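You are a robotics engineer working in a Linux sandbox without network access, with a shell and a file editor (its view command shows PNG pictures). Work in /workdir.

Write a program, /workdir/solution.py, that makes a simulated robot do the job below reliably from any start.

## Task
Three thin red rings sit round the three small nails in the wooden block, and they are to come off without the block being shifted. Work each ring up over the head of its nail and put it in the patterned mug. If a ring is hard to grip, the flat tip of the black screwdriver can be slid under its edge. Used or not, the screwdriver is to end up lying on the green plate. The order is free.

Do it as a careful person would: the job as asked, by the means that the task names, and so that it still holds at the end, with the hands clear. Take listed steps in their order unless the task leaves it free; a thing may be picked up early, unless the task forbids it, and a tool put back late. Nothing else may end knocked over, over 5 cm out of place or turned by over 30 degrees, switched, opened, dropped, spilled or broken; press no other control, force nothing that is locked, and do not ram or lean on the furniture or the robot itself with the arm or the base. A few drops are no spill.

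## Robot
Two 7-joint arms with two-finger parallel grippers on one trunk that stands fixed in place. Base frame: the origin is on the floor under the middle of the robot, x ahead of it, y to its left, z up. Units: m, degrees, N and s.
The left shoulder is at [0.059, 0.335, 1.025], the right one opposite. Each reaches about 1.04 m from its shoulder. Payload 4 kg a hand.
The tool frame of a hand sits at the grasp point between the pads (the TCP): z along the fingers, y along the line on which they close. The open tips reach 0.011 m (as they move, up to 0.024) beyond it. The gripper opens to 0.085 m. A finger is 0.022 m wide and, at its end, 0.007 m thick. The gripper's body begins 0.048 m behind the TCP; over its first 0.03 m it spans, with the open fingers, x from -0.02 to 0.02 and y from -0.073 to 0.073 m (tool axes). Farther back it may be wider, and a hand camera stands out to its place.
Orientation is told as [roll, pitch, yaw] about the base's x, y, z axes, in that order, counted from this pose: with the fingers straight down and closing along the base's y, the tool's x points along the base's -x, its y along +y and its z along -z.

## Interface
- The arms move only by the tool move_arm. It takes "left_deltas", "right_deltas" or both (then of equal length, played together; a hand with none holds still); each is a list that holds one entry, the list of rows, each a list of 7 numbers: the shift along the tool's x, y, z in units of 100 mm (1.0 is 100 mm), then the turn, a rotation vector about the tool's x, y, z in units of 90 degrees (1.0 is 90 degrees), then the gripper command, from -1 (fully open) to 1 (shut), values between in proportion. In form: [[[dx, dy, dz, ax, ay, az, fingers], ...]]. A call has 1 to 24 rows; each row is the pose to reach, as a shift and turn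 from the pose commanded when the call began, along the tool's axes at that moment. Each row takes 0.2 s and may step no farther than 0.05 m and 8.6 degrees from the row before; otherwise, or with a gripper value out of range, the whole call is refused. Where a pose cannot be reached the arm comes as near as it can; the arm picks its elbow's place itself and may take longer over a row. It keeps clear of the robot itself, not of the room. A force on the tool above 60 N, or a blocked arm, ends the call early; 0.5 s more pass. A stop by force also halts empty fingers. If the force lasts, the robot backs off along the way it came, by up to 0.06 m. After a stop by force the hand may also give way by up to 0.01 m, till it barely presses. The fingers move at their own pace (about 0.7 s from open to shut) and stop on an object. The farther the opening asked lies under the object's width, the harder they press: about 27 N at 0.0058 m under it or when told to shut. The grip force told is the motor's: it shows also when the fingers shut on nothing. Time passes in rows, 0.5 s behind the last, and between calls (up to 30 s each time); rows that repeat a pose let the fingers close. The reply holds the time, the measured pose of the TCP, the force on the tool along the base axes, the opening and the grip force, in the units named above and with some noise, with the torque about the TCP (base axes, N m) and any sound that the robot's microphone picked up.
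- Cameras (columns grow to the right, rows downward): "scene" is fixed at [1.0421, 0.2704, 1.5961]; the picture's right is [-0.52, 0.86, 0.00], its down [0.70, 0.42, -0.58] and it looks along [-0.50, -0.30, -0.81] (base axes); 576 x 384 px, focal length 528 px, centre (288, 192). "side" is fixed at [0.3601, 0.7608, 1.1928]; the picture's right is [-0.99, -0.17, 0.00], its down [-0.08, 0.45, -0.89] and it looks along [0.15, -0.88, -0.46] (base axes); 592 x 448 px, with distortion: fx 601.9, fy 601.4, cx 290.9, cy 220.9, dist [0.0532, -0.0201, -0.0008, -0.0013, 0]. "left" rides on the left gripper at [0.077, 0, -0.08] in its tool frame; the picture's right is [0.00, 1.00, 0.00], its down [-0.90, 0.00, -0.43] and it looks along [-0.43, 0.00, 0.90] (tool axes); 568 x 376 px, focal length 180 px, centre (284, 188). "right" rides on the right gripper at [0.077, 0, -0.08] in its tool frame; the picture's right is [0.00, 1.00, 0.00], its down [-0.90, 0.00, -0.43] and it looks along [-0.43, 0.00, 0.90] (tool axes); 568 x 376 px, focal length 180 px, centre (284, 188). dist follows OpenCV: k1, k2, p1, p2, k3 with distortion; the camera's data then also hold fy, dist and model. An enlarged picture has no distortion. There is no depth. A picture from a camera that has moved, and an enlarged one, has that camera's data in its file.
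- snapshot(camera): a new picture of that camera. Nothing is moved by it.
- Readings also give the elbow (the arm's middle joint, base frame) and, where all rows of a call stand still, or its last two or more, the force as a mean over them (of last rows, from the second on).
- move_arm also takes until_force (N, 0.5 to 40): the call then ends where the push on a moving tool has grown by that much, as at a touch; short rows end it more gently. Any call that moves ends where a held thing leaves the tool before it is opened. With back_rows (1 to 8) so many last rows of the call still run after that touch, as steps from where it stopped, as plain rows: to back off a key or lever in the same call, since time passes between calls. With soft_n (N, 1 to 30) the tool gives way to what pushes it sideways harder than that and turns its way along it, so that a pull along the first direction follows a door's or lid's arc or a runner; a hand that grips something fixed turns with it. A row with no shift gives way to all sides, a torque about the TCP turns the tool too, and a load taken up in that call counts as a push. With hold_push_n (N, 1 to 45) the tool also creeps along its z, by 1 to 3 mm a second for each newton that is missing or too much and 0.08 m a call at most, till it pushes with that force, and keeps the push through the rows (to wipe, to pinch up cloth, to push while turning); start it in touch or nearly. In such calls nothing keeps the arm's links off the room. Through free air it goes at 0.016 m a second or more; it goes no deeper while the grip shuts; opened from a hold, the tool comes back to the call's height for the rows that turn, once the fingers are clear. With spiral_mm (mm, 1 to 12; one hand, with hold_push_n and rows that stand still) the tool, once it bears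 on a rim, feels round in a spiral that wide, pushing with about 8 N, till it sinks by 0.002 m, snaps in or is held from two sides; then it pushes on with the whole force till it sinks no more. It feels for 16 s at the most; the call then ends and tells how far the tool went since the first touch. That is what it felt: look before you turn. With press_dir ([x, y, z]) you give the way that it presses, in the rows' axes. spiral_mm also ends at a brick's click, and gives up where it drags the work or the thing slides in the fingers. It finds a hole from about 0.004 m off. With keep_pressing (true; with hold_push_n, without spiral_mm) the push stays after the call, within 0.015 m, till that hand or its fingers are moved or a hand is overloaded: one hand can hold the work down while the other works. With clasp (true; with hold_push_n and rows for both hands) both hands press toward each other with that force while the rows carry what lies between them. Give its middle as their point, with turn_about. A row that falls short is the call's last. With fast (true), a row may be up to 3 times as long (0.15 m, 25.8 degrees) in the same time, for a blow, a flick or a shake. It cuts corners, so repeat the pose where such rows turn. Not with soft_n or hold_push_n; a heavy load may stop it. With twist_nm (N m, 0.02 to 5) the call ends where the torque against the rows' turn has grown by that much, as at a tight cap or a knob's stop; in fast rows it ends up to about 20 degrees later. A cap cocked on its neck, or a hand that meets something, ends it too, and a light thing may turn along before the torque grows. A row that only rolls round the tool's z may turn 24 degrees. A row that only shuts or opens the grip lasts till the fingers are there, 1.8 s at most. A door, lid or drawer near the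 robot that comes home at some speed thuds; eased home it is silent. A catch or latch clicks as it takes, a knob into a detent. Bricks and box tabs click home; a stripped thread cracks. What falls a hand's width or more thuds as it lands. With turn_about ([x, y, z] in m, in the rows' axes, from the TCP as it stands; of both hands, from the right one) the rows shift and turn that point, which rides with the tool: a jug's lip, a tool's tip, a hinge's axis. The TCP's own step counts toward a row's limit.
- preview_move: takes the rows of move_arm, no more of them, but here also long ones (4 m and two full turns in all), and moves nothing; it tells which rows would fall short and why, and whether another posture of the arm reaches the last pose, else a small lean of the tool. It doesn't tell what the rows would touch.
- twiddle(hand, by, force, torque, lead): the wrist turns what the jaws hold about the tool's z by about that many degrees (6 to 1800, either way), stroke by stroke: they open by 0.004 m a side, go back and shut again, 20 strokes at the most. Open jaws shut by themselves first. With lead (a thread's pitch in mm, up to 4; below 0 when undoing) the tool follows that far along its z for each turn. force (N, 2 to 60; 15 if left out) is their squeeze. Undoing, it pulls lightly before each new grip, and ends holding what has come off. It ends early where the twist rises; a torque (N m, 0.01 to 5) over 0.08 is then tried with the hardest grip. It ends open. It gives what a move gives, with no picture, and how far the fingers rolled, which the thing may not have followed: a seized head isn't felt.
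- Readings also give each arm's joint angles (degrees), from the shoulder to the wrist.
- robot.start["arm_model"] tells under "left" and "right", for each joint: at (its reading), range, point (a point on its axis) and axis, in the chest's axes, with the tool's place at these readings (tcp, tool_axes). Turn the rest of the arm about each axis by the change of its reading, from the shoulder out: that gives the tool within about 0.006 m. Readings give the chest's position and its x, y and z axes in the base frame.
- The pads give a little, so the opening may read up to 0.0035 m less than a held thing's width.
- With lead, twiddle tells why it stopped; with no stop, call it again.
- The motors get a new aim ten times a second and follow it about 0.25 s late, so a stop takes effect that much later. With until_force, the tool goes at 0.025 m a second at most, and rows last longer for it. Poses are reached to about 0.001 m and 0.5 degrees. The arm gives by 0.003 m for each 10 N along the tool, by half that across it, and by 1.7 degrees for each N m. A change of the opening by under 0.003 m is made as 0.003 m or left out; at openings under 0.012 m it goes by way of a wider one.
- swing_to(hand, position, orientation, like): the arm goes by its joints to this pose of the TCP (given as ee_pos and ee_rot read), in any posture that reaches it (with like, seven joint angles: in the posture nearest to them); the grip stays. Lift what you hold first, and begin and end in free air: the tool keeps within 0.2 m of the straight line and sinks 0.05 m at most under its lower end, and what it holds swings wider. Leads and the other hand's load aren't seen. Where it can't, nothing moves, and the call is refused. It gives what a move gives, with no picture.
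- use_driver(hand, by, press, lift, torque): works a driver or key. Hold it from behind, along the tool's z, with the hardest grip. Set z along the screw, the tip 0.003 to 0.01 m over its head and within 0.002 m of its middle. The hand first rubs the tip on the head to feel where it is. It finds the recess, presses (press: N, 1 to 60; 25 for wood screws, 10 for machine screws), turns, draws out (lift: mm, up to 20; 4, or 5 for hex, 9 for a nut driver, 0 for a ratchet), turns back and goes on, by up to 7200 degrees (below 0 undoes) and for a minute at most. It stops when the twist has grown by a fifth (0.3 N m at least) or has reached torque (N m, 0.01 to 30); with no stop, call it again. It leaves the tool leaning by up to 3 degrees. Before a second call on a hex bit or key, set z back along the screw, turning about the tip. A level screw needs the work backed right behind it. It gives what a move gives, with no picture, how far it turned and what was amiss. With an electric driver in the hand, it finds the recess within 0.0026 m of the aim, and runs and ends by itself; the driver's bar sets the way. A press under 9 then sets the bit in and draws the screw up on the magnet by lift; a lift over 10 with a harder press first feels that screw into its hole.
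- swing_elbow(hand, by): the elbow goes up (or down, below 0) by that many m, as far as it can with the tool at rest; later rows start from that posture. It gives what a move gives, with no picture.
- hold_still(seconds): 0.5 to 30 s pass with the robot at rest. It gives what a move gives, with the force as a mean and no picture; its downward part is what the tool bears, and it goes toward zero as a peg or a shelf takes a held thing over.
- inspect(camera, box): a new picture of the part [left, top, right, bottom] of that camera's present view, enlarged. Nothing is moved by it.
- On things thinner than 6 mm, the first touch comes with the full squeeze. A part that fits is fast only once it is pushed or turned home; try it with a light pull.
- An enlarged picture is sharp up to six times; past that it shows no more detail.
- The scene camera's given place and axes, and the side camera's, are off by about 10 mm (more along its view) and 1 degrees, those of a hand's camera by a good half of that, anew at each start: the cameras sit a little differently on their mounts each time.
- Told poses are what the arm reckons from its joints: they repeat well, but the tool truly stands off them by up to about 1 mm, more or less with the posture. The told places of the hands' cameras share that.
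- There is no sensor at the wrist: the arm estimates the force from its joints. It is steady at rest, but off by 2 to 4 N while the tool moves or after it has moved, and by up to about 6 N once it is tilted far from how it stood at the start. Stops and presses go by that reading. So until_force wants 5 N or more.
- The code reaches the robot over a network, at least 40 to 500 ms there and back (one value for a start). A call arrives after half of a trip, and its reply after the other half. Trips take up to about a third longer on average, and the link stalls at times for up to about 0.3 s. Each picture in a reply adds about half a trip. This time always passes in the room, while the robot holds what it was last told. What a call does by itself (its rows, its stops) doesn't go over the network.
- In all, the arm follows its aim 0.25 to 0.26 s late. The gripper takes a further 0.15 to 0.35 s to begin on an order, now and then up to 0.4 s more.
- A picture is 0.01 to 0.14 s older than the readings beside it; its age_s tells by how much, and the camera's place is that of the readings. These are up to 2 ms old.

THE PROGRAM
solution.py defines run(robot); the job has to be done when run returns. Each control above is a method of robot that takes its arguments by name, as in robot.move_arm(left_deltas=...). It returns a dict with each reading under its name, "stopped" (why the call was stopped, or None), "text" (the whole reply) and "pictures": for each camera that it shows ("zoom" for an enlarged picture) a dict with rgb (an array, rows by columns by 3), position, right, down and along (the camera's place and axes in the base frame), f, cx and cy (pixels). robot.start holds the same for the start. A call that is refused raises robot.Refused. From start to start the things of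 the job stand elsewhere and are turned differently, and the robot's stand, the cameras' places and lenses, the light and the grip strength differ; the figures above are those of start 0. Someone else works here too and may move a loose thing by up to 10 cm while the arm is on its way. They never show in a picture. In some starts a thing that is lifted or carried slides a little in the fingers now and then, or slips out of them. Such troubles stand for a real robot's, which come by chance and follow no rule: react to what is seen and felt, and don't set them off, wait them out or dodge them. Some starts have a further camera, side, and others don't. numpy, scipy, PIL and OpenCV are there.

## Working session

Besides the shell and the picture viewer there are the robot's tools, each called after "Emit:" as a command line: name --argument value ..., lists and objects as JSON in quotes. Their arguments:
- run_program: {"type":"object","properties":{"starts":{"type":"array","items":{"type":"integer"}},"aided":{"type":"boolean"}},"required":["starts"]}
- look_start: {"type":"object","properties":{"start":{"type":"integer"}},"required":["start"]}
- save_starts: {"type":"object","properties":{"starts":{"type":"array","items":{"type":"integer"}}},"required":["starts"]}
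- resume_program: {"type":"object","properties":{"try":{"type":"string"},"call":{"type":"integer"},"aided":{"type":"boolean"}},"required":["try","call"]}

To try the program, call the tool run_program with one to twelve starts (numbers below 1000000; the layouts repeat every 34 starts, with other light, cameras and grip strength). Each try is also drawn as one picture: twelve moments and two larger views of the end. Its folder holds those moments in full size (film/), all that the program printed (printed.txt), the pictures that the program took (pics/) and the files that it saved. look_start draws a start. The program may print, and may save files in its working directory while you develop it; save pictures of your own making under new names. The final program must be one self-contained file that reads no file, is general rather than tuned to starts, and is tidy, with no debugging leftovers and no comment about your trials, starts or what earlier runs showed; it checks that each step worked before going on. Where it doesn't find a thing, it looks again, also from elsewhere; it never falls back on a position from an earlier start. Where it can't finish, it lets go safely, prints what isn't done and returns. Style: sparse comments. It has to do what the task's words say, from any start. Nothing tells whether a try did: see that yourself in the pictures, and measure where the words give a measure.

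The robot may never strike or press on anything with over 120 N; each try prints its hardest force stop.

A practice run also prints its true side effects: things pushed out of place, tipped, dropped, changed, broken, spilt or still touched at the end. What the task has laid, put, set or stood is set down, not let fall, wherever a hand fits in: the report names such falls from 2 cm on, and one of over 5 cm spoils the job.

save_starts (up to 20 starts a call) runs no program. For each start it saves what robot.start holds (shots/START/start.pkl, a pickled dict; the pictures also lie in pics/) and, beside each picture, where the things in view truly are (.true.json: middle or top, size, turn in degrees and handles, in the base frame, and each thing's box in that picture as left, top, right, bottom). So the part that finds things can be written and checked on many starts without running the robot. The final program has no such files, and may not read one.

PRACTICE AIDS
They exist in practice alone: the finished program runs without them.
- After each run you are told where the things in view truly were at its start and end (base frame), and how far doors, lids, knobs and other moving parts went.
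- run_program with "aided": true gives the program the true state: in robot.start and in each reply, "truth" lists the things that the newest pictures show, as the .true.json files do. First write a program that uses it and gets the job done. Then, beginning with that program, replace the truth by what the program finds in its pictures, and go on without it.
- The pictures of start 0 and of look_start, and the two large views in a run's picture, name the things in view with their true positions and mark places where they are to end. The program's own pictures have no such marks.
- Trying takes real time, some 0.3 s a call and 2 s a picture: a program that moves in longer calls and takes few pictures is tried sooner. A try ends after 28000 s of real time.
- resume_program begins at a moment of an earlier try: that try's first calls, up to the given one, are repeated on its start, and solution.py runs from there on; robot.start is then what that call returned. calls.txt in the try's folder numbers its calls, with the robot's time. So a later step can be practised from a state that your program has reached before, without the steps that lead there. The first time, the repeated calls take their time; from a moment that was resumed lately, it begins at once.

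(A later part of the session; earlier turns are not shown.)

View /workdir/v/fv.png

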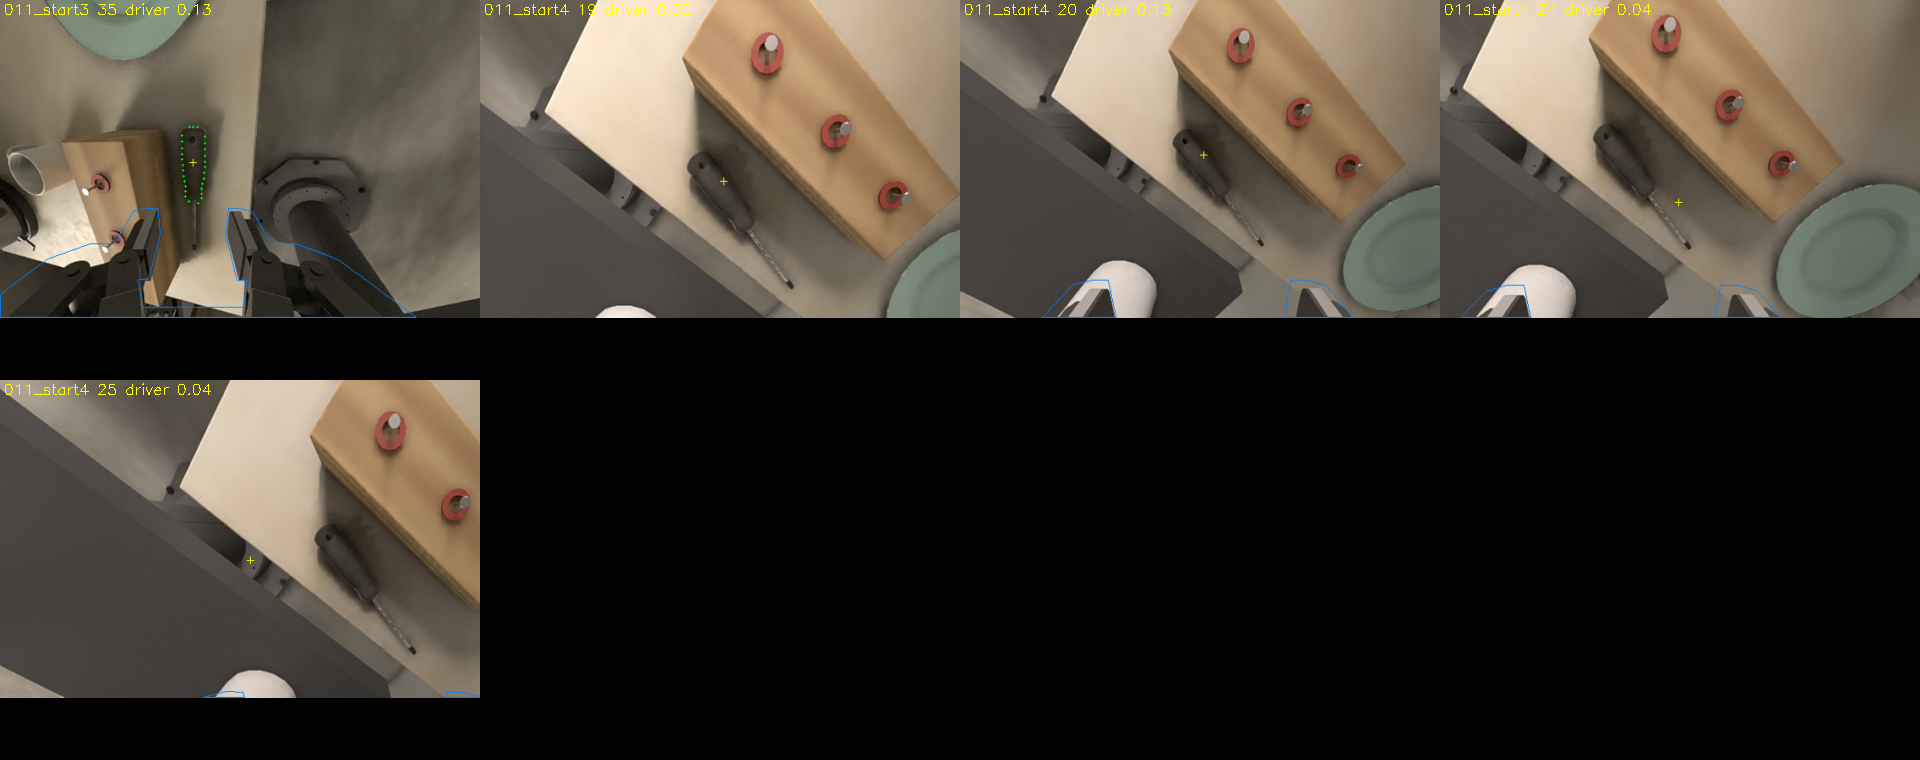

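```bash
cd /workdir && wc -l src/*.py && cat src/a_head.py src/b_vision.py
```

```text
  139 src/a_head.py
  291 src/b_vision.py
  117 src/c_arm.py
  162 src/d_bench.py
  332 src/e_job.py
   73 src/z_dev.py
 1114 total
"""Lay the screwdriver on the plate, and lift the three rings off their nails into the mug."""
import heapq
from collections import namedtuple
from itertools import combinations, product

import cv2
import numpy as np
from numpy.linalg import norm
from scipy.optimize import least_squares
from scipy.spatial import ConvexHull
from scipy.spatial.transform import Rotation

# Sizes of the things, in metres. Angles are in degrees throughout.
RING_R, RING_H = 0.0125, 0.0035
NAIL_H, HEAD_R, NAIL_PITCH = 0.0245, 0.0042, 0.08
BLOCK_L, BLOCK_W, BLOCK_H = 0.26, 0.089, 0.089
MUG_R, MUG_BORE, MUG_H = 0.034, 0.0308, 0.081
PLATE_R, PLATE_H = 0.115, 0.022
PLATE_PROFILE = ([0.058, 0.075, PLATE_R], [0.006, 0.016, PLATE_H])
# The screwdriver's origin is the place where it is gripped; its x runs toward the tip.
HANDLE_R, DRIVER_MIDDLE, DRIVER_TIP = 0.0158, 0.06, 0.167
HANDLE_PROFILE = ([-0.047, -0.038, 0.015, 0.037, 0.052, 0.061],
                  [0.009, HANDLE_R, HANDLE_R, 0.012, 0.0127, 0.009])

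MAX_OPENING, WRIST_LENGTH, WRIST_RANGE, ROLL_RANGE = 0.085, 0.31, (0.265, 0.72), 165
RING_OPEN, RING_GRIP, RING_RELEASE = 0.036, 0.020, 0.029
DRIVER_OPEN, DRIVER_OFFSET, DRIVER_REST = 0.046, 0.048, 0.029
UP = np.array([0.0, 0.0, 1.0])
DOWN = np.diag([-1.0, 1.0, -1.0])

Pose = namedtuple("Pose", "p R")
Outline = namedtuple("Outline", "points normals thickness")
Fit = namedtuple("Fit", "p yaw growth support", defaults=(0.0, 0.0, 0.0))
Kind = namedtuple("Kind", "name height radius scores find")


class Setback(Exception):
    """A step did not work; it may be tried again."""


def turn(yaw=0.0, pitch=0.0, roll=0.0):
    return Rotation.from_euler("xyz", [roll, pitch, yaw], degrees=True).as_matrix()


def tilt(lean):
    return Rotation.from_rotvec([lean[1], -lean[0], 0.0], degrees=True).as_matrix()


def facing(stance):
    """The hand's orientation for a stance: its yaw, and the fingers' lean toward x and y."""
    return tilt(stance[1:]) @ turn(stance[0]) @ DOWN


def stance_of(R):
    level = norm(R[:2, 2])
    lean = R[:2, 2] * np.degrees(np.arctan2(level, -R[2, 2])) / max(level, 1e-9)
    return np.append(heading(-tilt(lean).T @ R[:, 0]), lean)


def angle_between(a, b):
    return np.degrees(np.arccos(np.clip((np.trace(a.T @ b) - 1) / 2, -1.0, 1.0)))


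def wrap(angle):
    return (angle + 180.0) % 360.0 - 180.0


def heading(v):
    return np.degrees(np.arctan2(v[1], v[0]))


def at_height(p, z):
    return np.array([p[0], p[1], z])


def apart(a, b):
    return norm(np.subtract(a, b)[..., :2], axis=-1)


def shifted(pose, by):
    return Pose(pose.p + by, pose.R)


def backed(pose, by):
    return shifted(pose, -by * pose.R[:, 2])


def backed_to(pose, z):
    return backed(pose, (pose.p[2] - z) / pose.R[2, 2])


def placed(points, pose):
    return points @ pose.R.T + pose.p


def spokes(n):
    a = np.arange(n) * 2 * np.pi / n
    return np.stack([np.cos(a), np.sin(a), np.zeros(n)], axis=1)


def box_points(low, high, n=3):
    return np.array(list(product(*(np.linspace(a, b, n) for a, b in zip(low, high)))))


def tip_reach(opening):
    """How far the fingertips stand beyond the TCP; they swing forward as they close."""
    return np.sqrt(0.0575 ** 2 - (0.037 - (MAX_OPENING - opening) / 2) ** 2) - 0.033


def hand_parts(opening):
    """Surface points of the hand in its tool frame, as a list of convex parts."""
    tip, gap = tip_reach(opening), opening / 2
    # Sections through a finger: z, inner y, outer y, half width.
    pad = [(tip, gap, gap + 0.007, 0.011), (tip - 0.004, gap, gap + 0.014, 0.011),
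           (tip - 0.036, gap, gap + 0.015, 0.011)]
    links = [(tip - 0.037, gap + 0.005, gap + 0.024, 0.014), (tip - 0.051, gap, gap + 0.032, 0.019),
             (-0.075, 0.01, 0.068, 0.02)]
    parts = []
    for sections, side in product((pad, links), (-1, 1)):
        levels = np.vstack([np.linspace(a, b, 2 + int((a[0] - b[0]) / 0.007))
                            for a, b in zip(sections, sections[1:])])
        parts.append(np.array([(x, side * y, z) for z, inner, outer, half in levels
                               for x in (-half, 0, half) for y in (inner, outer)]))
    parts.append(box_points((-0.02, -0.03, -0.075), (0.02, 0.03, -0.048)))
    return parts


def hand_points(opening):
    wrist = [0.047 * spokes(12) - z * UP for z in np.arange(0.08, 0.36, 0.03)]
    cameras = [box_points((0.06, -0.018, -0.12), (0.102, 0.018, -0.074)),
               box_points((0.04, -0.047, -0.19), (0.088, 0.047, -0.14)),
               box_points((-0.068, -0.022, -0.14), (-0.04, 0.022, -0.085))]
    return np.vstack(hand_parts(opening) + wrist + cameras)


def driver_points():
    girth = spokes(8)[:, [2, 0, 1]]
    return np.vstack([girth * np.interp(x, *HANDLE_PROFILE, right=0.004) + [x, 0, 0]
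                      for x in np.linspace(HANDLE_PROFILE[0][0], DRIVER_TIP, 22)])


class View:
    """A picture with its camera; `fix` (shift, rotation vector) corrects the told camera pose."""

    def __init__(self, picture, fix=None, hand=()):
        self.picture = picture
        self.f = picture["f"]
        self.centre = np.array([picture["cx"], picture["cy"]]) - 0.5
        self.eye, self.axes = camera_pose(picture, np.zeros(6) if fix is None else fix)
        rgb = np.asarray(picture["rgb"], np.float32)
        r, g, b = cv2.split(np.log(cv2.GaussianBlur(rgb, (0, 0), 0.7) + 8))
        self.light = (r + g + b) / 3
        self.red = np.minimum(r - 2 * g + b, r - g - 0.2)
        self.green = g - r
        self.grey = b - r
        self.black = 3 * self.grey - self.light
        self.hidden = np.zeros(r.shape, np.uint8)
        for part in hand:
            corners = np.clip(self.project(part), -2e4, 2e4).astype(np.int32)
            cv2.fillConvexPoly(self.hidden, cv2.convexHull(corners), 1)

    def project(self, points):
        local = (points - self.eye) @ self.axes
        return self.centre + self.f * local[..., :2] / np.maximum(local[..., 2:], 1e-3)

    def ray(self, pixel):
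        return np.append((pixel - self.centre) / self.f, 1.0)

    def onto(self, pixel, z):
        return hit_level(self.eye, self.axes @ self.ray(pixel), z)

    def grain(self, point):
        """The size of a pixel at this point."""
        return max((point - self.eye) @ self.axes[:, 2], 0.02) / self.f

    def sample(self, field, points, blur=0.0):
        """A field's values at a 2-D array of points; NaN where they are not in sight."""
        sigma = min(blur / self.grain(points.reshape(-1, 3).mean(axis=0)), 4.0)
        if sigma > 0.4:
            field = cv2.GaussianBlur(field, (0, 0), sigma)
        field = np.where(self.hidden, np.nan, field).astype(np.float32)
        return cv2.remap(field, self.project(points).astype(np.float32), None, cv2.INTER_LINEAR,
                         borderMode=cv2.BORDER_CONSTANT, borderValue=np.nan)

    def red_blobs(self):
        """Centre and width, in pixels, of each red patch."""
        mask = ((self.red > 0.08) & (self.hidden == 0)).astype(np.uint8)
        mask = cv2.morphologyEx(mask, cv2.MORPH_CLOSE, np.ones((3, 3), np.uint8))
        blobs = []
        for contour in cv2.findContours(mask, cv2.RETR_EXTERNAL, cv2.CHAIN_APPROX_NONE)[0]:
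            centre, radius = cv2.minEnclosingCircle(contour)
            if len(contour) >= 8:
                blobs.append((np.array(centre), 2 * radius + 1))
        return blobs


def camera_pose(picture, fix):
    axes = np.column_stack([picture["right"], picture["down"], picture["along"]])
    eye = np.asarray(picture["position"]) + axes @ fix[:3]
    return eye, axes @ Rotation.from_rotvec(fix[3:]).as_matrix()


def hit_level(eye, direction, z):
    return eye + direction * (z - eye[2]) / min(direction[2], -1e-3)


def circle(radius, n=32, thickness=0.0):
    return Outline(radius * spokes(n), spokes(n), thickness)


def block_outline():
    normals = np.repeat(spokes(4).round(), [6, 14, 6, 14], axis=0)
    along = np.concatenate([np.linspace(-0.9, 0.9, n) for n in (6, 14, 6, 14)])
    points = normals + np.cross(UP, normals) * along[:, None]
    return Outline(points * [BLOCK_L / 2, BLOCK_W / 2, 0], normals, BLOCK_H)


def handle_outline():
    x = np.linspace(-0.036, 0.052, 12)
    sides = [np.column_stack([x, side * np.interp(x, *HANDLE_PROFILE), 0 * x]) for side in (-1, 1)]
    ends = [(-0.047, y, 0) for y in (-0.005, 0, 0.005)] + [(0.061, y, 0) for y in (-0.007, 0.007)]
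    normals = [(0, -1, 0)] * 12 + [(0, 1, 0)] * 12 + [(-1, 0, 0)] * 3 + [(1, 0, 0)] * 2
    return Outline(np.vstack(sides + [ends]), np.array(normals, float), np.repeat([0.006, 0.02], [24, 5]))


class Grid:
    """A level patch of a view, on which the contrast between pairs of offsets is scored."""

    def __init__(self, view, field, centre, half, margin, step):
        self.step, self.pad = step, int(np.ceil(margin / step)) + 1
        n = int(np.ceil(half / step))
        ticks = np.arange(-n - self.pad, n + self.pad + 1) * step
        x, y = np.meshgrid(ticks, ticks, indexing="ij")
        points = centre + np.stack([x, y, 0 * x], axis=-1)
        self.values = view.sample(field, points, blur=step / 2)
        self.points = points[self.pad:-self.pad, self.pad:-self.pad]

    def at(self, offset):
        i, j = np.rint(offset[:2] / self.step).astype(int) + self.pad
        return self.values[i:i + len(self.points), j:j + len(self.points)]

    def contrast(self, high, low, full, either_way=False):
        """Mean of high minus low, with `full` contrast counting 1 and unseen pairs 0."""
        total = 0.0
        for a, b in zip(high, low):
            d = np.clip((self.at(a) - self.at(b)) / full, -1, 1)
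            total = total + np.where(d == d, np.abs(d) if either_way else d, 0)
        return total / len(high)

    def edge(self, outline, gap, full, yaw=0.0):
        inner, outer = ((outline.points + d * outline.normals) @ turn(yaw).T for d in (-gap, gap))
        return self.contrast(inner, outer, full)

    def best(self, score):
        index = np.unravel_index(np.argmax(score), score.shape)
        return self.points[index], score[index]


def fit_outline(view, field, outline, p, reach, least, yaw=0.0):
    """Snap an outline to the edge where the field falls off outward by at least `least`."""
    p = np.array(p, float)
    step = max(reach / 12, view.grain(p) / 2)
    growth = 0.0
    for shrink in (1.0, 1.0, 0.6):
        n = max(int(reach * shrink / step), 3) + 3
        arms, normals = outline.points @ turn(yaw).T, outline.normals @ turn(yaw).T
        # The far half of a slab's silhouette is its top edge, the near half its foot.
        lift = np.outer(np.sign(np.sum(normals * (p + arms - view.eye), axis=1)) * outline.thickness / 2, UP)
        steps = np.arange(-n, n + 1) * step
        rays = (p + arms + lift)[:, None] + normals[:, None] * (growth + steps)[:, None]
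        values = view.sample(field, rays, blur=step / 2)
        fall = np.nan_to_num(values[:, :-4] - values[:, 4:])
        peak = np.clip(fall.argmax(axis=1), 1, fall.shape[1] - 2)
        before, top, after = (fall[np.arange(len(fall)), peak + k] for k in (-1, 0, 1))
        between = np.clip((after - before) / np.maximum(4 * top - 2 * (before + after), 1e-6), -1, 1)
        offsets = growth + steps[peak + 2] + between * step
        seen = (top > least) & (before != 0) & (after != 0)
        if seen.sum() < 8:
            return Fit(p, yaw, growth, 0.0)
        lever = np.cross(arms, normals)[:, 2]
        design = np.column_stack([normals[:, :2], lever / 0.05, np.ones(len(arms))])
        tolerance = max(reach / 6, view.grain(p))
        weights = seen.astype(float)
        for scale in (4, 2, 1, 1, 0.5, 0.5):
            lhs = design.T * weights
            change = np.linalg.solve(lhs @ design + np.diag([0.01, 0.01, 0.01, 1]), lhs @ offsets)
            misfit = offsets - design @ change
            weights = seen / (1 + (misfit / (scale * tolerance)) ** 2) ** 2
        p[:2] += change[:2]
        yaw += np.degrees(change[2] / 0.05)
        growth = change[3]
    return Fit(p, yaw, growth, np.mean(seen & (np.abs(misfit) < tolerance)))


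def find_ring_row(view):
    """Three evenly spaced rings in a level line; their known spacing gives the distance."""
    best, row = 0.08, None
    for trio in combinations(sorted(view.red_blobs(), key=lambda b: -b[1])[:20], 3):
        rays = np.array([view.onto(pixel, view.eye[2] - 1) - view.eye for pixel, _ in trio])
        order = np.argsort(norm(rays - rays.mean(axis=0), axis=1))[[1, 0, 2]]
        rays, widths = rays[order], np.array([width for _, width in trio])[order]
        length = max(norm(rays[2] - rays[0]), 1e-6)
        points = view.eye + rays * 2 * NAIL_PITCH / length
        sizes = widths * [view.grain(p) for p in points] / (2 * RING_R)
        error = norm(rays[1] - (rays[0] + rays[2]) / 2) / length
        if error < best and 0.6 < sizes.min() and sizes.max() < 1.6:
            best, row = error, points
    return row


def find_ring(view, near, search):
    step = max(0.0006, search / 40)
    grid = Grid(view, view.red, near, search, RING_R + 0.004, step)
    score = grid.edge(circle(RING_R, 24), 0.0025, 0.5) - 0.1 * apart(grid.points, near) / search
    fit = fit_outline(view, view.red, circle(RING_R, 40, RING_H), grid.best(score)[0], 0.003, 0.08)
    return fit if fit.support > 0.45 and abs(fit.growth) < 0.003 else None


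def find_nail_head(view, near, search):
    grid = Grid(view, view.grey, near, search, HEAD_R + 0.002, 0.0004)
    p, score = grid.best(grid.edge(circle(HEAD_R, 24), 0.0012, 0.4))
    fit = fit_outline(view, view.grey, circle(HEAD_R, 24, 0.001), p, 0.0015, 0.08)
    return fit.p if score > 0.35 and fit.support > 0.5 and abs(fit.growth) < 0.001 else None


def block_scores(view, near, search, step):
    grid = Grid(view, -view.grey, near, search, 0.16, step)
    return grid, np.max([grid.edge(block_outline(), 0.012, 0.4, yaw) for yaw in range(0, 180, 6)], axis=0)


def find_block(view, near, search):
    grid = Grid(view, -view.grey, near, search, 0.16, 0.004)
    p, _, yaw = max((grid.best(grid.edge(block_outline(), 0.012, 0.4, yaw)) + (yaw,)
                     for yaw in range(0, 180, 4)), key=lambda found: found[1])
    fit = fit_outline(view, -view.grey, block_outline(), p - UP * BLOCK_H / 2, 0.018, 0.12, yaw)
    good = fit.support > 0.5 and abs(fit.growth) < 0.004
    return fit._replace(p=at_height(fit.p, near[2])) if good else None


def plate_scores(view, near, search, step):
    grid = Grid(view, view.green, near, search, PLATE_R + 0.01, step)
    return grid, grid.edge(circle(PLATE_R), 0.008, 0.2)


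def find_plate(view, near, search):
    grid, score = plate_scores(view, near, search, 0.004)
    fit = fit_outline(view, view.green, circle(PLATE_R, 60), grid.best(score)[0], 0.012, 0.05)
    return fit if fit.support > 0.35 and abs(fit.growth) < 0.007 else None


def mug_scores(view, near, search, step):
    grid = Grid(view, view.light, near, search, MUG_R + 0.008, step)
    rim = spokes(24) * (MUG_R + MUG_BORE) / 2
    score = 0.6 * grid.contrast(rim, spokes(24) * 0.025, 0.3)
    score += 0.2 * grid.contrast(rim, spokes(24) * 0.012, 0.6)
    score += 0.2 * grid.contrast(rim, spokes(24) * (MUG_R + 0.005), 0.15)
    return grid, score


def find_mug(view, near, search):
    grid, score = mug_scores(view, near, search, 0.0015)
    p, score = grid.best(score)
    fit = fit_outline(view, -view.light, circle(MUG_BORE, 48), p, 0.004, 0.05)
    return fit if score > 0.4 and fit.support > 0.5 and abs(fit.growth) < 0.002 else None


def driver_score(grid, yaw):
    """A dark handle bounded on all four sides, with a thin shaft in line with it."""
    def line(start, end, y, n=4):
        return np.linspace((start, y, 0), (end, y, 0), n) @ turn(yaw).T

    bounds = [grid.contrast(line(-0.032, 0.02, 0.009 * side), line(-0.032, 0.02, 0.022 * side), 0.5)
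              for side in (-1, 1)]
    bounds.append(grid.contrast(line(-0.037, -0.02, 0, 2), line(-0.056, -0.066, 0, 2), 0.5))
    bounds += [grid.contrast(line(0.04, 0.052, 0, 2), line(0.072, 0.085, 0.011 * side, 2), 0.5)
               for side in (-1, 1)]
    shaft = [grid.contrast(line(0.075, 0.16, 0, 6), line(0.075, 0.16, 0.009 * side, 6), 0.25, True)
             for side in (-1, 1)]
    return 0.45 * np.min(bounds, axis=0) + 0.3 * np.mean(bounds, axis=0) + 0.25 * np.minimum(*shaft)


def driver_scores(view, near, search, step):
    grid = Grid(view, view.black, near, search, DRIVER_TIP + 0.01, step)
    return grid, np.max([driver_score(grid, yaw) for yaw in range(0, 360, 10)], axis=0)


def find_driver(view, near, search):
    grid, handle = Grid(view, view.black, near, search, DRIVER_TIP + 0.01, 0.002), handle_outline()
    p, score, yaw = max((grid.best(driver_score(grid, yaw) + grid.edge(handle, 0.003, 0.3, yaw)) + (yaw,)
                         for yaw in range(0, 360, 3)), key=lambda found: found[1])
    fit = fit_outline(view, view.black, handle, p, 0.005, 0.1, yaw)
    return fit if score > 1.0 and fit.support > 0.6 and abs(fit.growth) < 0.003 else None


BLOCK = Kind("block", BLOCK_H, 0.15, block_scores, find_block)
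PLATE = Kind("plate", PLATE_H, PLATE_R, plate_scores, find_plate)
MUG = Kind("mug", MUG_H, MUG_R, mug_scores, find_mug)
DRIVER = Kind("screwdriver", HANDLE_R, DRIVER_TIP, driver_scores, find_driver)


def likely_places(kind, views, near, search=0.48, count=3):
    """Where several views agree on a thing, best first."""
    step, total = 0.004, 0.0
    for view in views:
        grid, score = kind.scores(view, near, search, step)
        score = np.maximum(score, 0).astype(np.float32) ** 2
        total = total + cv2.dilate(score, np.ones((7, 7), np.uint8))
    total = cv2.GaussianBlur(total, (0, 0), 2) / (1 + (apart(grid.points, near) / 0.35) ** 2)
    places = []
    for _ in range(count):
        places.append(grid.best(total)[0])
        total[apart(grid.points, places[-1]) < 0.07] = 0
    return places


def solve_mount(sightings, rings):
    """The correction to a hand camera's pose, and the rings' places, from (view, pixel, ring) triples."""
    def residuals(x):
        misses = [x[:3] / 0.006, x[3:6] / 0.012]
        points = np.column_stack([x[7:].reshape(-1, 2), np.full(len(rings), x[6])])
        for view, pixel, index in sightings:
            eye, axes = camera_pose(view.picture, x[:6])
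            local = (points[index] - eye) @ axes
            misses.append((local - view.ray(pixel) * local[2])[:2] / 0.0004)
        return np.concatenate(misses)

    guess = np.concatenate([np.zeros(6), [rings[0, 2]], rings[:, :2].ravel()])
    result = least_squares(residuals, guess, x_scale=0.01)
    x, miss = result.x, 0.0004 * np.abs(result.fun[6:]).max()
    return x[:6], np.column_stack([x[7:].reshape(-1, 2), np.full(len(rings), x[6])]), miss
```

```bash
cd /workdir && cat src/c_arm.py src/d_bench.py
```

```text
class Arm:
    def __init__(self, robot, name):
        self.robot, self.name = robot, name
        self.read(robot.start)
        model = robot.start["arm_model"][name]
        self.shoulder = np.add(robot.start["chest position"], model["point"][1])
        self.roll_sign = np.sign(model["axis"][6][2])
        self.lens = robot.start["pictures"][name]
        eye, axes = camera_pose(self.lens, np.zeros(6))
        self.mount = Pose((eye - self.pose.p) @ self.pose.R, self.pose.R.T @ axes)
        self.fix = None
        self.opening = MAX_OPENING
        self.taken_at = None

    def read(self, reply):
        R = turn(*reply[f"{self.name}_ee_rot"][::-1]) @ DOWN
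        self.pose = Pose(np.array(reply[f"{self.name}_ee_pos"]), R)
        self.width = reply[f"{self.name}_grip_width"]
        self.roll = reply[f"{self.name}_joint angles"][6]
        return reply

    def view(self, picture):
        hand = [placed(part, self.pose) for part in hand_parts(min(self.width, MAX_OPENING))]
        return View(picture, self.fix, hand)

    def look(self, centre=None, half=0.0):
        """The hand camera's whole view, or its enlargement of a level square about `centre`."""
        if centre is None:
            return self.view(self.robot.snapshot(camera=self.name)["pictures"][self.name])
        axes = self.pose.R @ self.mount.R
        told = dict(zip(("right", "down", "along"), axes.T), position=placed(self.mount.p, self.pose))
        pixels = View({**self.lens, **told}, self.fix).project(centre + half * spokes(16))
        size = np.array(self.lens["rgb"].shape[1::-1])
        low, high = np.clip(pixels.min(axis=0), 0, size), np.clip(pixels.max(axis=0), 0, size)
        extent = np.maximum(high - low, 64)
        low = np.clip((low + high - extent) / 2, 0, size - extent)
        box = [int(v) for v in np.append(low, low + extent)]
        return self.view(self.robot.inspect(camera=self.name, box=box)["pictures"]["zoom"])

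    def wrist(self, pose):
        return backed(pose, WRIST_LENGTH).p - self.shoulder

    def twist(self, pose):
        return stance_of(pose.R)[0] - heading(self.wrist(pose))

    def roll_at(self, pose):
        """Roughly where the last joint would stand at this pose."""
        return wrap(self.roll + self.roll_sign * (self.twist(pose) - self.twist(self.pose)))

    def effort(self, poses):
        """A cost for going through these poses; infinite beyond the arm's range."""
        spans = [norm(self.wrist(pose)) for pose in poses]
        slack = min(min(spans) - WRIST_RANGE[0], WRIST_RANGE[1] - max(spans))
        if slack < 0:
            return np.inf
        rolls = np.array([self.roll] + [self.roll_at(pose) for pose in poses])
        spare = ROLL_RANGE - np.abs(rolls[1:]).max()
        if spare < 0:
            return np.inf
        return np.abs(np.diff(rolls)).sum() / 200 + max(0, 1 - spare / 30) + max(0, 0.4 - slack / 0.04)

    def route(self, poses, step):
        """Small steps through the poses, turning the way round that the last joint allows."""
        steps = []
        for a, b in zip([self.pose] + poses, poses):
            start = stance_of(a.R)
            change = stance_of(b.R) - start
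            swing = wrap(heading(self.wrist(b)) - heading(self.wrist(a)))
            change[0] = self.roll_sign * (self.roll_at(b) - self.roll_at(a)) + swing
            n = int(max(norm(b.p - a.p) / step, norm(change) / 7)) + 1
            steps += [Pose(a.p + t * (b.p - a.p), facing(start + t * change))
                      for t in np.linspace(0, 1, n + 1)[1:]]
        return steps

    def transit(self, poses):
        """Up, across and down to the first pose, then straight on through the others."""
        z = max(self.pose.p[2], poses[0].p[2])
        if apart(self.pose.p, poses[0].p) < 0.03:
            return poses
        corners = [pose for pose in (self.pose, poses[0]) if pose.p[2] < z - 0.005]
        return [Pose(at_height(pose.p, z), pose.R) for pose in corners] + poses

    def rows(self, poses):
        p, R = self.pose
        grip = 1 - 2 * self.opening / MAX_OPENING
        rows = [[*(pose.p - p) @ R * 10, *Rotation.from_matrix(R.T @ pose.R).as_rotvec(degrees=True) / 90,
                 grip] for pose in poses]
        return {f"{self.name}_deltas": [np.array(rows).tolist()]}

    def can_follow(self, poses):
        steps = self.route(poses, 0.03)
        reply = self.robot.preview_move(**self.rows(steps[::-(len(steps) // 24 + 1)][::-1]))
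        return "every row is in reach" in reply["text"]

    def move(self, poses, step=0.04, guard=None):
        """Go through the poses. With a guard force, stop at a touch and tell whether there was one."""
        steps = self.route(poses, step)
        options = {"until_force": guard} if guard else {}
        for first in range(0, len(steps), 23):
            reply = self.read(self.robot.move_arm(**self.rows(steps[first:first + 23]), **options))
            if guard and "as much as was asked" in (reply["stopped"] or ""):
                return True
            if reply["stopped"]:
                raise Setback(f"the {self.name} arm stopped: {reply['stopped']}")
            goal = steps[:first + 23][-1]
            if norm(goal.p - self.pose.p) > 0.006 or angle_between(goal.R, self.pose.R) > 2.5:
                raise Setback(f"the {self.name} arm fell short")
        return False

    def set_fingers(self, opening):
        self.opening = opening
        self.read(self.robot.move_arm(**self.rows([self.pose] * 3)))

    def holds(self):
        return self.taken_at is not None and self.width > self.opening + 0.0015


def disc_distance(points, centre, radius, top):
    return np.hypot(np.maximum(apart(points, centre) - radius, 0), np.maximum(points[:, 2] - top, 0))


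class Bench:
    """What is known of the things on the table, and the choice of hand poses among them."""

    def __init__(self):
        self.table = 0.0
        self.places = {}

    @property
    def cruise(self):
        """A height of the TCP at which the hand passes over all the job's things."""
        return self.table + BLOCK_H + 0.078

    def set_block(self, rings):
        self.table = rings[0, 2] - RING_H / 2 - BLOCK_H
        self.places[BLOCK] = Fit(rings.mean(axis=0), heading(rings[2] - rings[0]))

    def spot(self, kind):
        p = self.places[kind].p
        return at_height(p, (self.ground(p) if kind is DRIVER else self.table) + kind.height)

    def frame(self, kind):
        return Pose(self.spot(kind), turn(self.places[kind].yaw))

    def nails(self):
        return placed(np.outer([-1, 0, 1], [NAIL_PITCH, 0, 0]), self.frame(BLOCK))

    def ground(self, p):
        return self.table + np.interp(apart(p, self.places[PLATE].p), *PLATE_PROFILE, right=0.0)

    def off_block(self, points):
        top, R = self.frame(BLOCK)
        half = np.array([BLOCK_L, BLOCK_W, BLOCK_H]) / 2
        return norm(np.maximum(np.abs((points - top) @ R + half * UP) - half, 0), axis=-1)

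    def ring_place(self, view, pixel):
        """Where a ring seen at this pixel lies: on the block, the plate or the table."""
        p = view.onto(pixel, self.table + BLOCK_H + RING_H / 2)
        if self.off_block(p) > RING_H:
            for _ in range(3):
                p = view.onto(pixel, self.ground(p) + RING_H / 2)
        return p

    def clearance(self, points, ignore):
        points = points[points[:, 2] < self.cruise]
        mug, (grip, R) = self.spot(MUG), self.frame(DRIVER)
        gaps = [self.off_block(points), disc_distance(points, mug, MUG_R, mug[2]),
                disc_distance(points, mug, MUG_R + 0.03, mug[2] - 0.01)]
        gaps += [disc_distance(points, nail, HEAD_R, nail[2] + NAIL_H) for nail in self.nails()]
        over_plate = apart(points, self.places[PLATE].p) < PLATE_R + 0.003
        if ignore is not DRIVER:
            local = (points - grip) @ R
            along = np.clip(local[:, 0], HANDLE_PROFILE[0][0], DRIVER_TIP)
            gaps.append(norm(local - np.outer(along, [1, 0, 0]), axis=1)
                        - np.interp(along, *HANDLE_PROFILE, right=0.004))
        gaps.append(np.where(over_plate, points[:, 2] - self.ground(points), 1.0))
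        return np.min(gaps, initial=1.0)

    def known_room(self, arm):
        """Half-planes bounding the area spanned by the shoulder and the things: beyond it may be a wall."""
        corners = [placed(block_outline().points, self.frame(BLOCK)), self.spot(MUG) + MUG_R * spokes(8),
                   self.spot(PLATE) + PLATE_R * spokes(16), arm.shoulder + 0.15 * spokes(6),
                   self.spot(DRIVER) + 0.05 * spokes(6)]
        return ConvexHull(np.vstack(corners)[:, :2]).equations

    def choose(self, arm, options, body, ignore=None):
        """Of (cost, poses) options, the best that the arm can follow with room around `body`."""
        room = self.known_room(arm)
        queue = [(cost + arm.effort(poses), i, False, poses) for i, (cost, poses) in enumerate(options)]
        queue = [entry for entry in queue if np.isfinite(entry[0])]
        heapq.heapify(queue)
        refused = []
        while queue and len(refused) < 12:
            cost, i, weighed, poses = heapq.heappop(queue)
            if any(angle_between(R, poses[-1].R) < 10 for R in refused):
                continue
            way = arm.transit(poses)
            if weighed:
                if arm.can_follow(way):
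                    return poses
                refused.append(poses[-1].R)
                continue
            end = placed(body, poses[-1])
            gap = self.clearance(end, ignore)
            if gap > 0.002:
                gap = self.clearance(np.vstack([placed(body, pose) for pose in arm.route(way, 0.02)]), ignore)
            if gap > 0.002:
                outside = (end[:, :2] @ room[:, :2].T + room[:, 2]).max()
                cost += max(0, 0.008 - gap) / 0.002 + max(0, outside) / 0.03
                heapq.heappush(queue, (cost, i, True, poses))
        raise Setback(f"the {arm.name} arm has no clear way")

    def vantage(self, arm, point, z, stance=None):
        """A pose at height z from which the hand camera sees the point."""
        options = []
        for option in product(range(-180, 180, 20), range(-32, 33, 8), range(-32, 33, 8)):
            if norm(option[1:]) > 36:
                continue
            R = facing(option)
            off = np.subtract(option, option[:1] + (0, 0) if stance is None else stance)
            pose = backed_to(Pose(point - 0.045 * R[:, 0], R), z)
            options.append((abs(wrap(off[0])) / 20 + norm(off[1:]) / 8, [pose]))
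        return self.choose(arm, options, hand_points(arm.width))

    def ring_plan(self, arm, ring):
        """Poses over a ring and just short of the surface under it, with both fingertips level."""
        fingers, options = hand_points(RING_OPEN), []
        for yaw, pitch in product(range(0, 360, 10), (0, 3, -3, 6, -6, 10, -10, 15, -15, 22, -22)):
            R = turn(yaw, pitch) @ DOWN
            pinch = np.array([-0.005 * np.clip(pitch / 10, -1, 1), 0, tip_reach(2 * RING_R)])
            z = ring[2] - RING_H / 2 + 0.008 - (fingers @ R[2]).min()
            p = ring - R @ pinch
            options.append((abs(pitch) / 5, [Pose(at_height(p, self.cruise), R), Pose(at_height(p, z), R)]))
        return self.choose(arm, options, fingers)

    def mug_plan(self, arm):
        """Poses with the mug in full view, and with the fingertips just above its mouth."""
        mouth, options = self.spot(MUG), []
        for yaw, pitch in product(range(0, 360, 10), range(-24, 25, 4)):
            R = turn(yaw, pitch) @ DOWN
            centre = mouth - 0.006 * R[:, 2]
            hover = backed_to(Pose(centre - 0.025 * R[:, 0], R), self.cruise)
            options.append((abs(pitch) / 8, [hover, Pose(at_height(centre, mouth[2] + 0.038), R)]))
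        return self.choose(arm, options, hand_points(arm.width))

    def driver_plan(self, arm):
        """Poses over the handle and astride it, the fingertips as deep as the table allows."""
        (grip, level), fingers, options = self.frame(DRIVER), hand_points(DRIVER_OPEN), []
        for flip, roll, pitch in product((0, 180), range(-30, 31, 3), range(-40, 41, 5)):
            R = level @ turn(flip, 0, roll) @ turn(0, pitch) @ DOWN
            pose = backed_to(Pose(grip, R), grip[2] - HANDLE_R + 0.0035 - (fingers @ R[2]).min())
            depth = tip_reach(2 * HANDLE_R) - norm(pose.p - grip)
            if depth > 0.001:
                cost = max(0, 0.012 - depth) / 0.003 + abs(roll) / 15 + abs(pitch) / 15
                options.append((cost, [backed_to(pose, self.cruise), pose]))
        return self.choose(arm, options, fingers, DRIVER)

    def plate_plan(self, arm, held):
        """A low way round the block to the plate for a screwdriver that sits at `held` in the tool frame."""
        along, options = self.frame(BLOCK).R[:, 0], []
        for yaw, roll, pitch in product(range(0, 360, 15), range(-20, 21, 5), (0, -4)):
            R = turn(yaw, pitch, roll) @ held.R.T
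            p = self.spot(PLATE) - DRIVER_OFFSET * turn(yaw)[:, 0]
            ready = Pose(at_height(p, self.table + DRIVER_REST + 0.014) - R @ held.p, R)
            if not np.isfinite(arm.effort([ready])):
                continue
            for rise, share in ((0.018, 0.0), (0.018, 0.7), (0.018, 1.0), (0.06, 0.0), (0.115, 0.0)):
                hover = shifted(ready, rise * UP)
                corner = arm.pose.p + share * along * (along @ (hover.p - arm.pose.p))
                cost = abs(roll) / 8 + abs(pitch) / 4 + share / 2 + rise / 0.03
                options.append((cost, [Pose(at_height(corner, hover.p[2]), arm.pose.R), hover, ready]))
        body = np.vstack([hand_points(arm.width), placed(driver_points(), held)])
        return self.choose(arm, options, body, DRIVER)

    def driver_on_plate(self):
        ends = placed(np.outer([-0.03, DRIVER_MIDDLE, DRIVER_TIP - 0.03], [1, 0, 0]), self.frame(DRIVER))
        return np.all(apart(ends, self.spot(PLATE)) < [PLATE_R, PLATE_R / 2, PLATE_R + 0.01])
```

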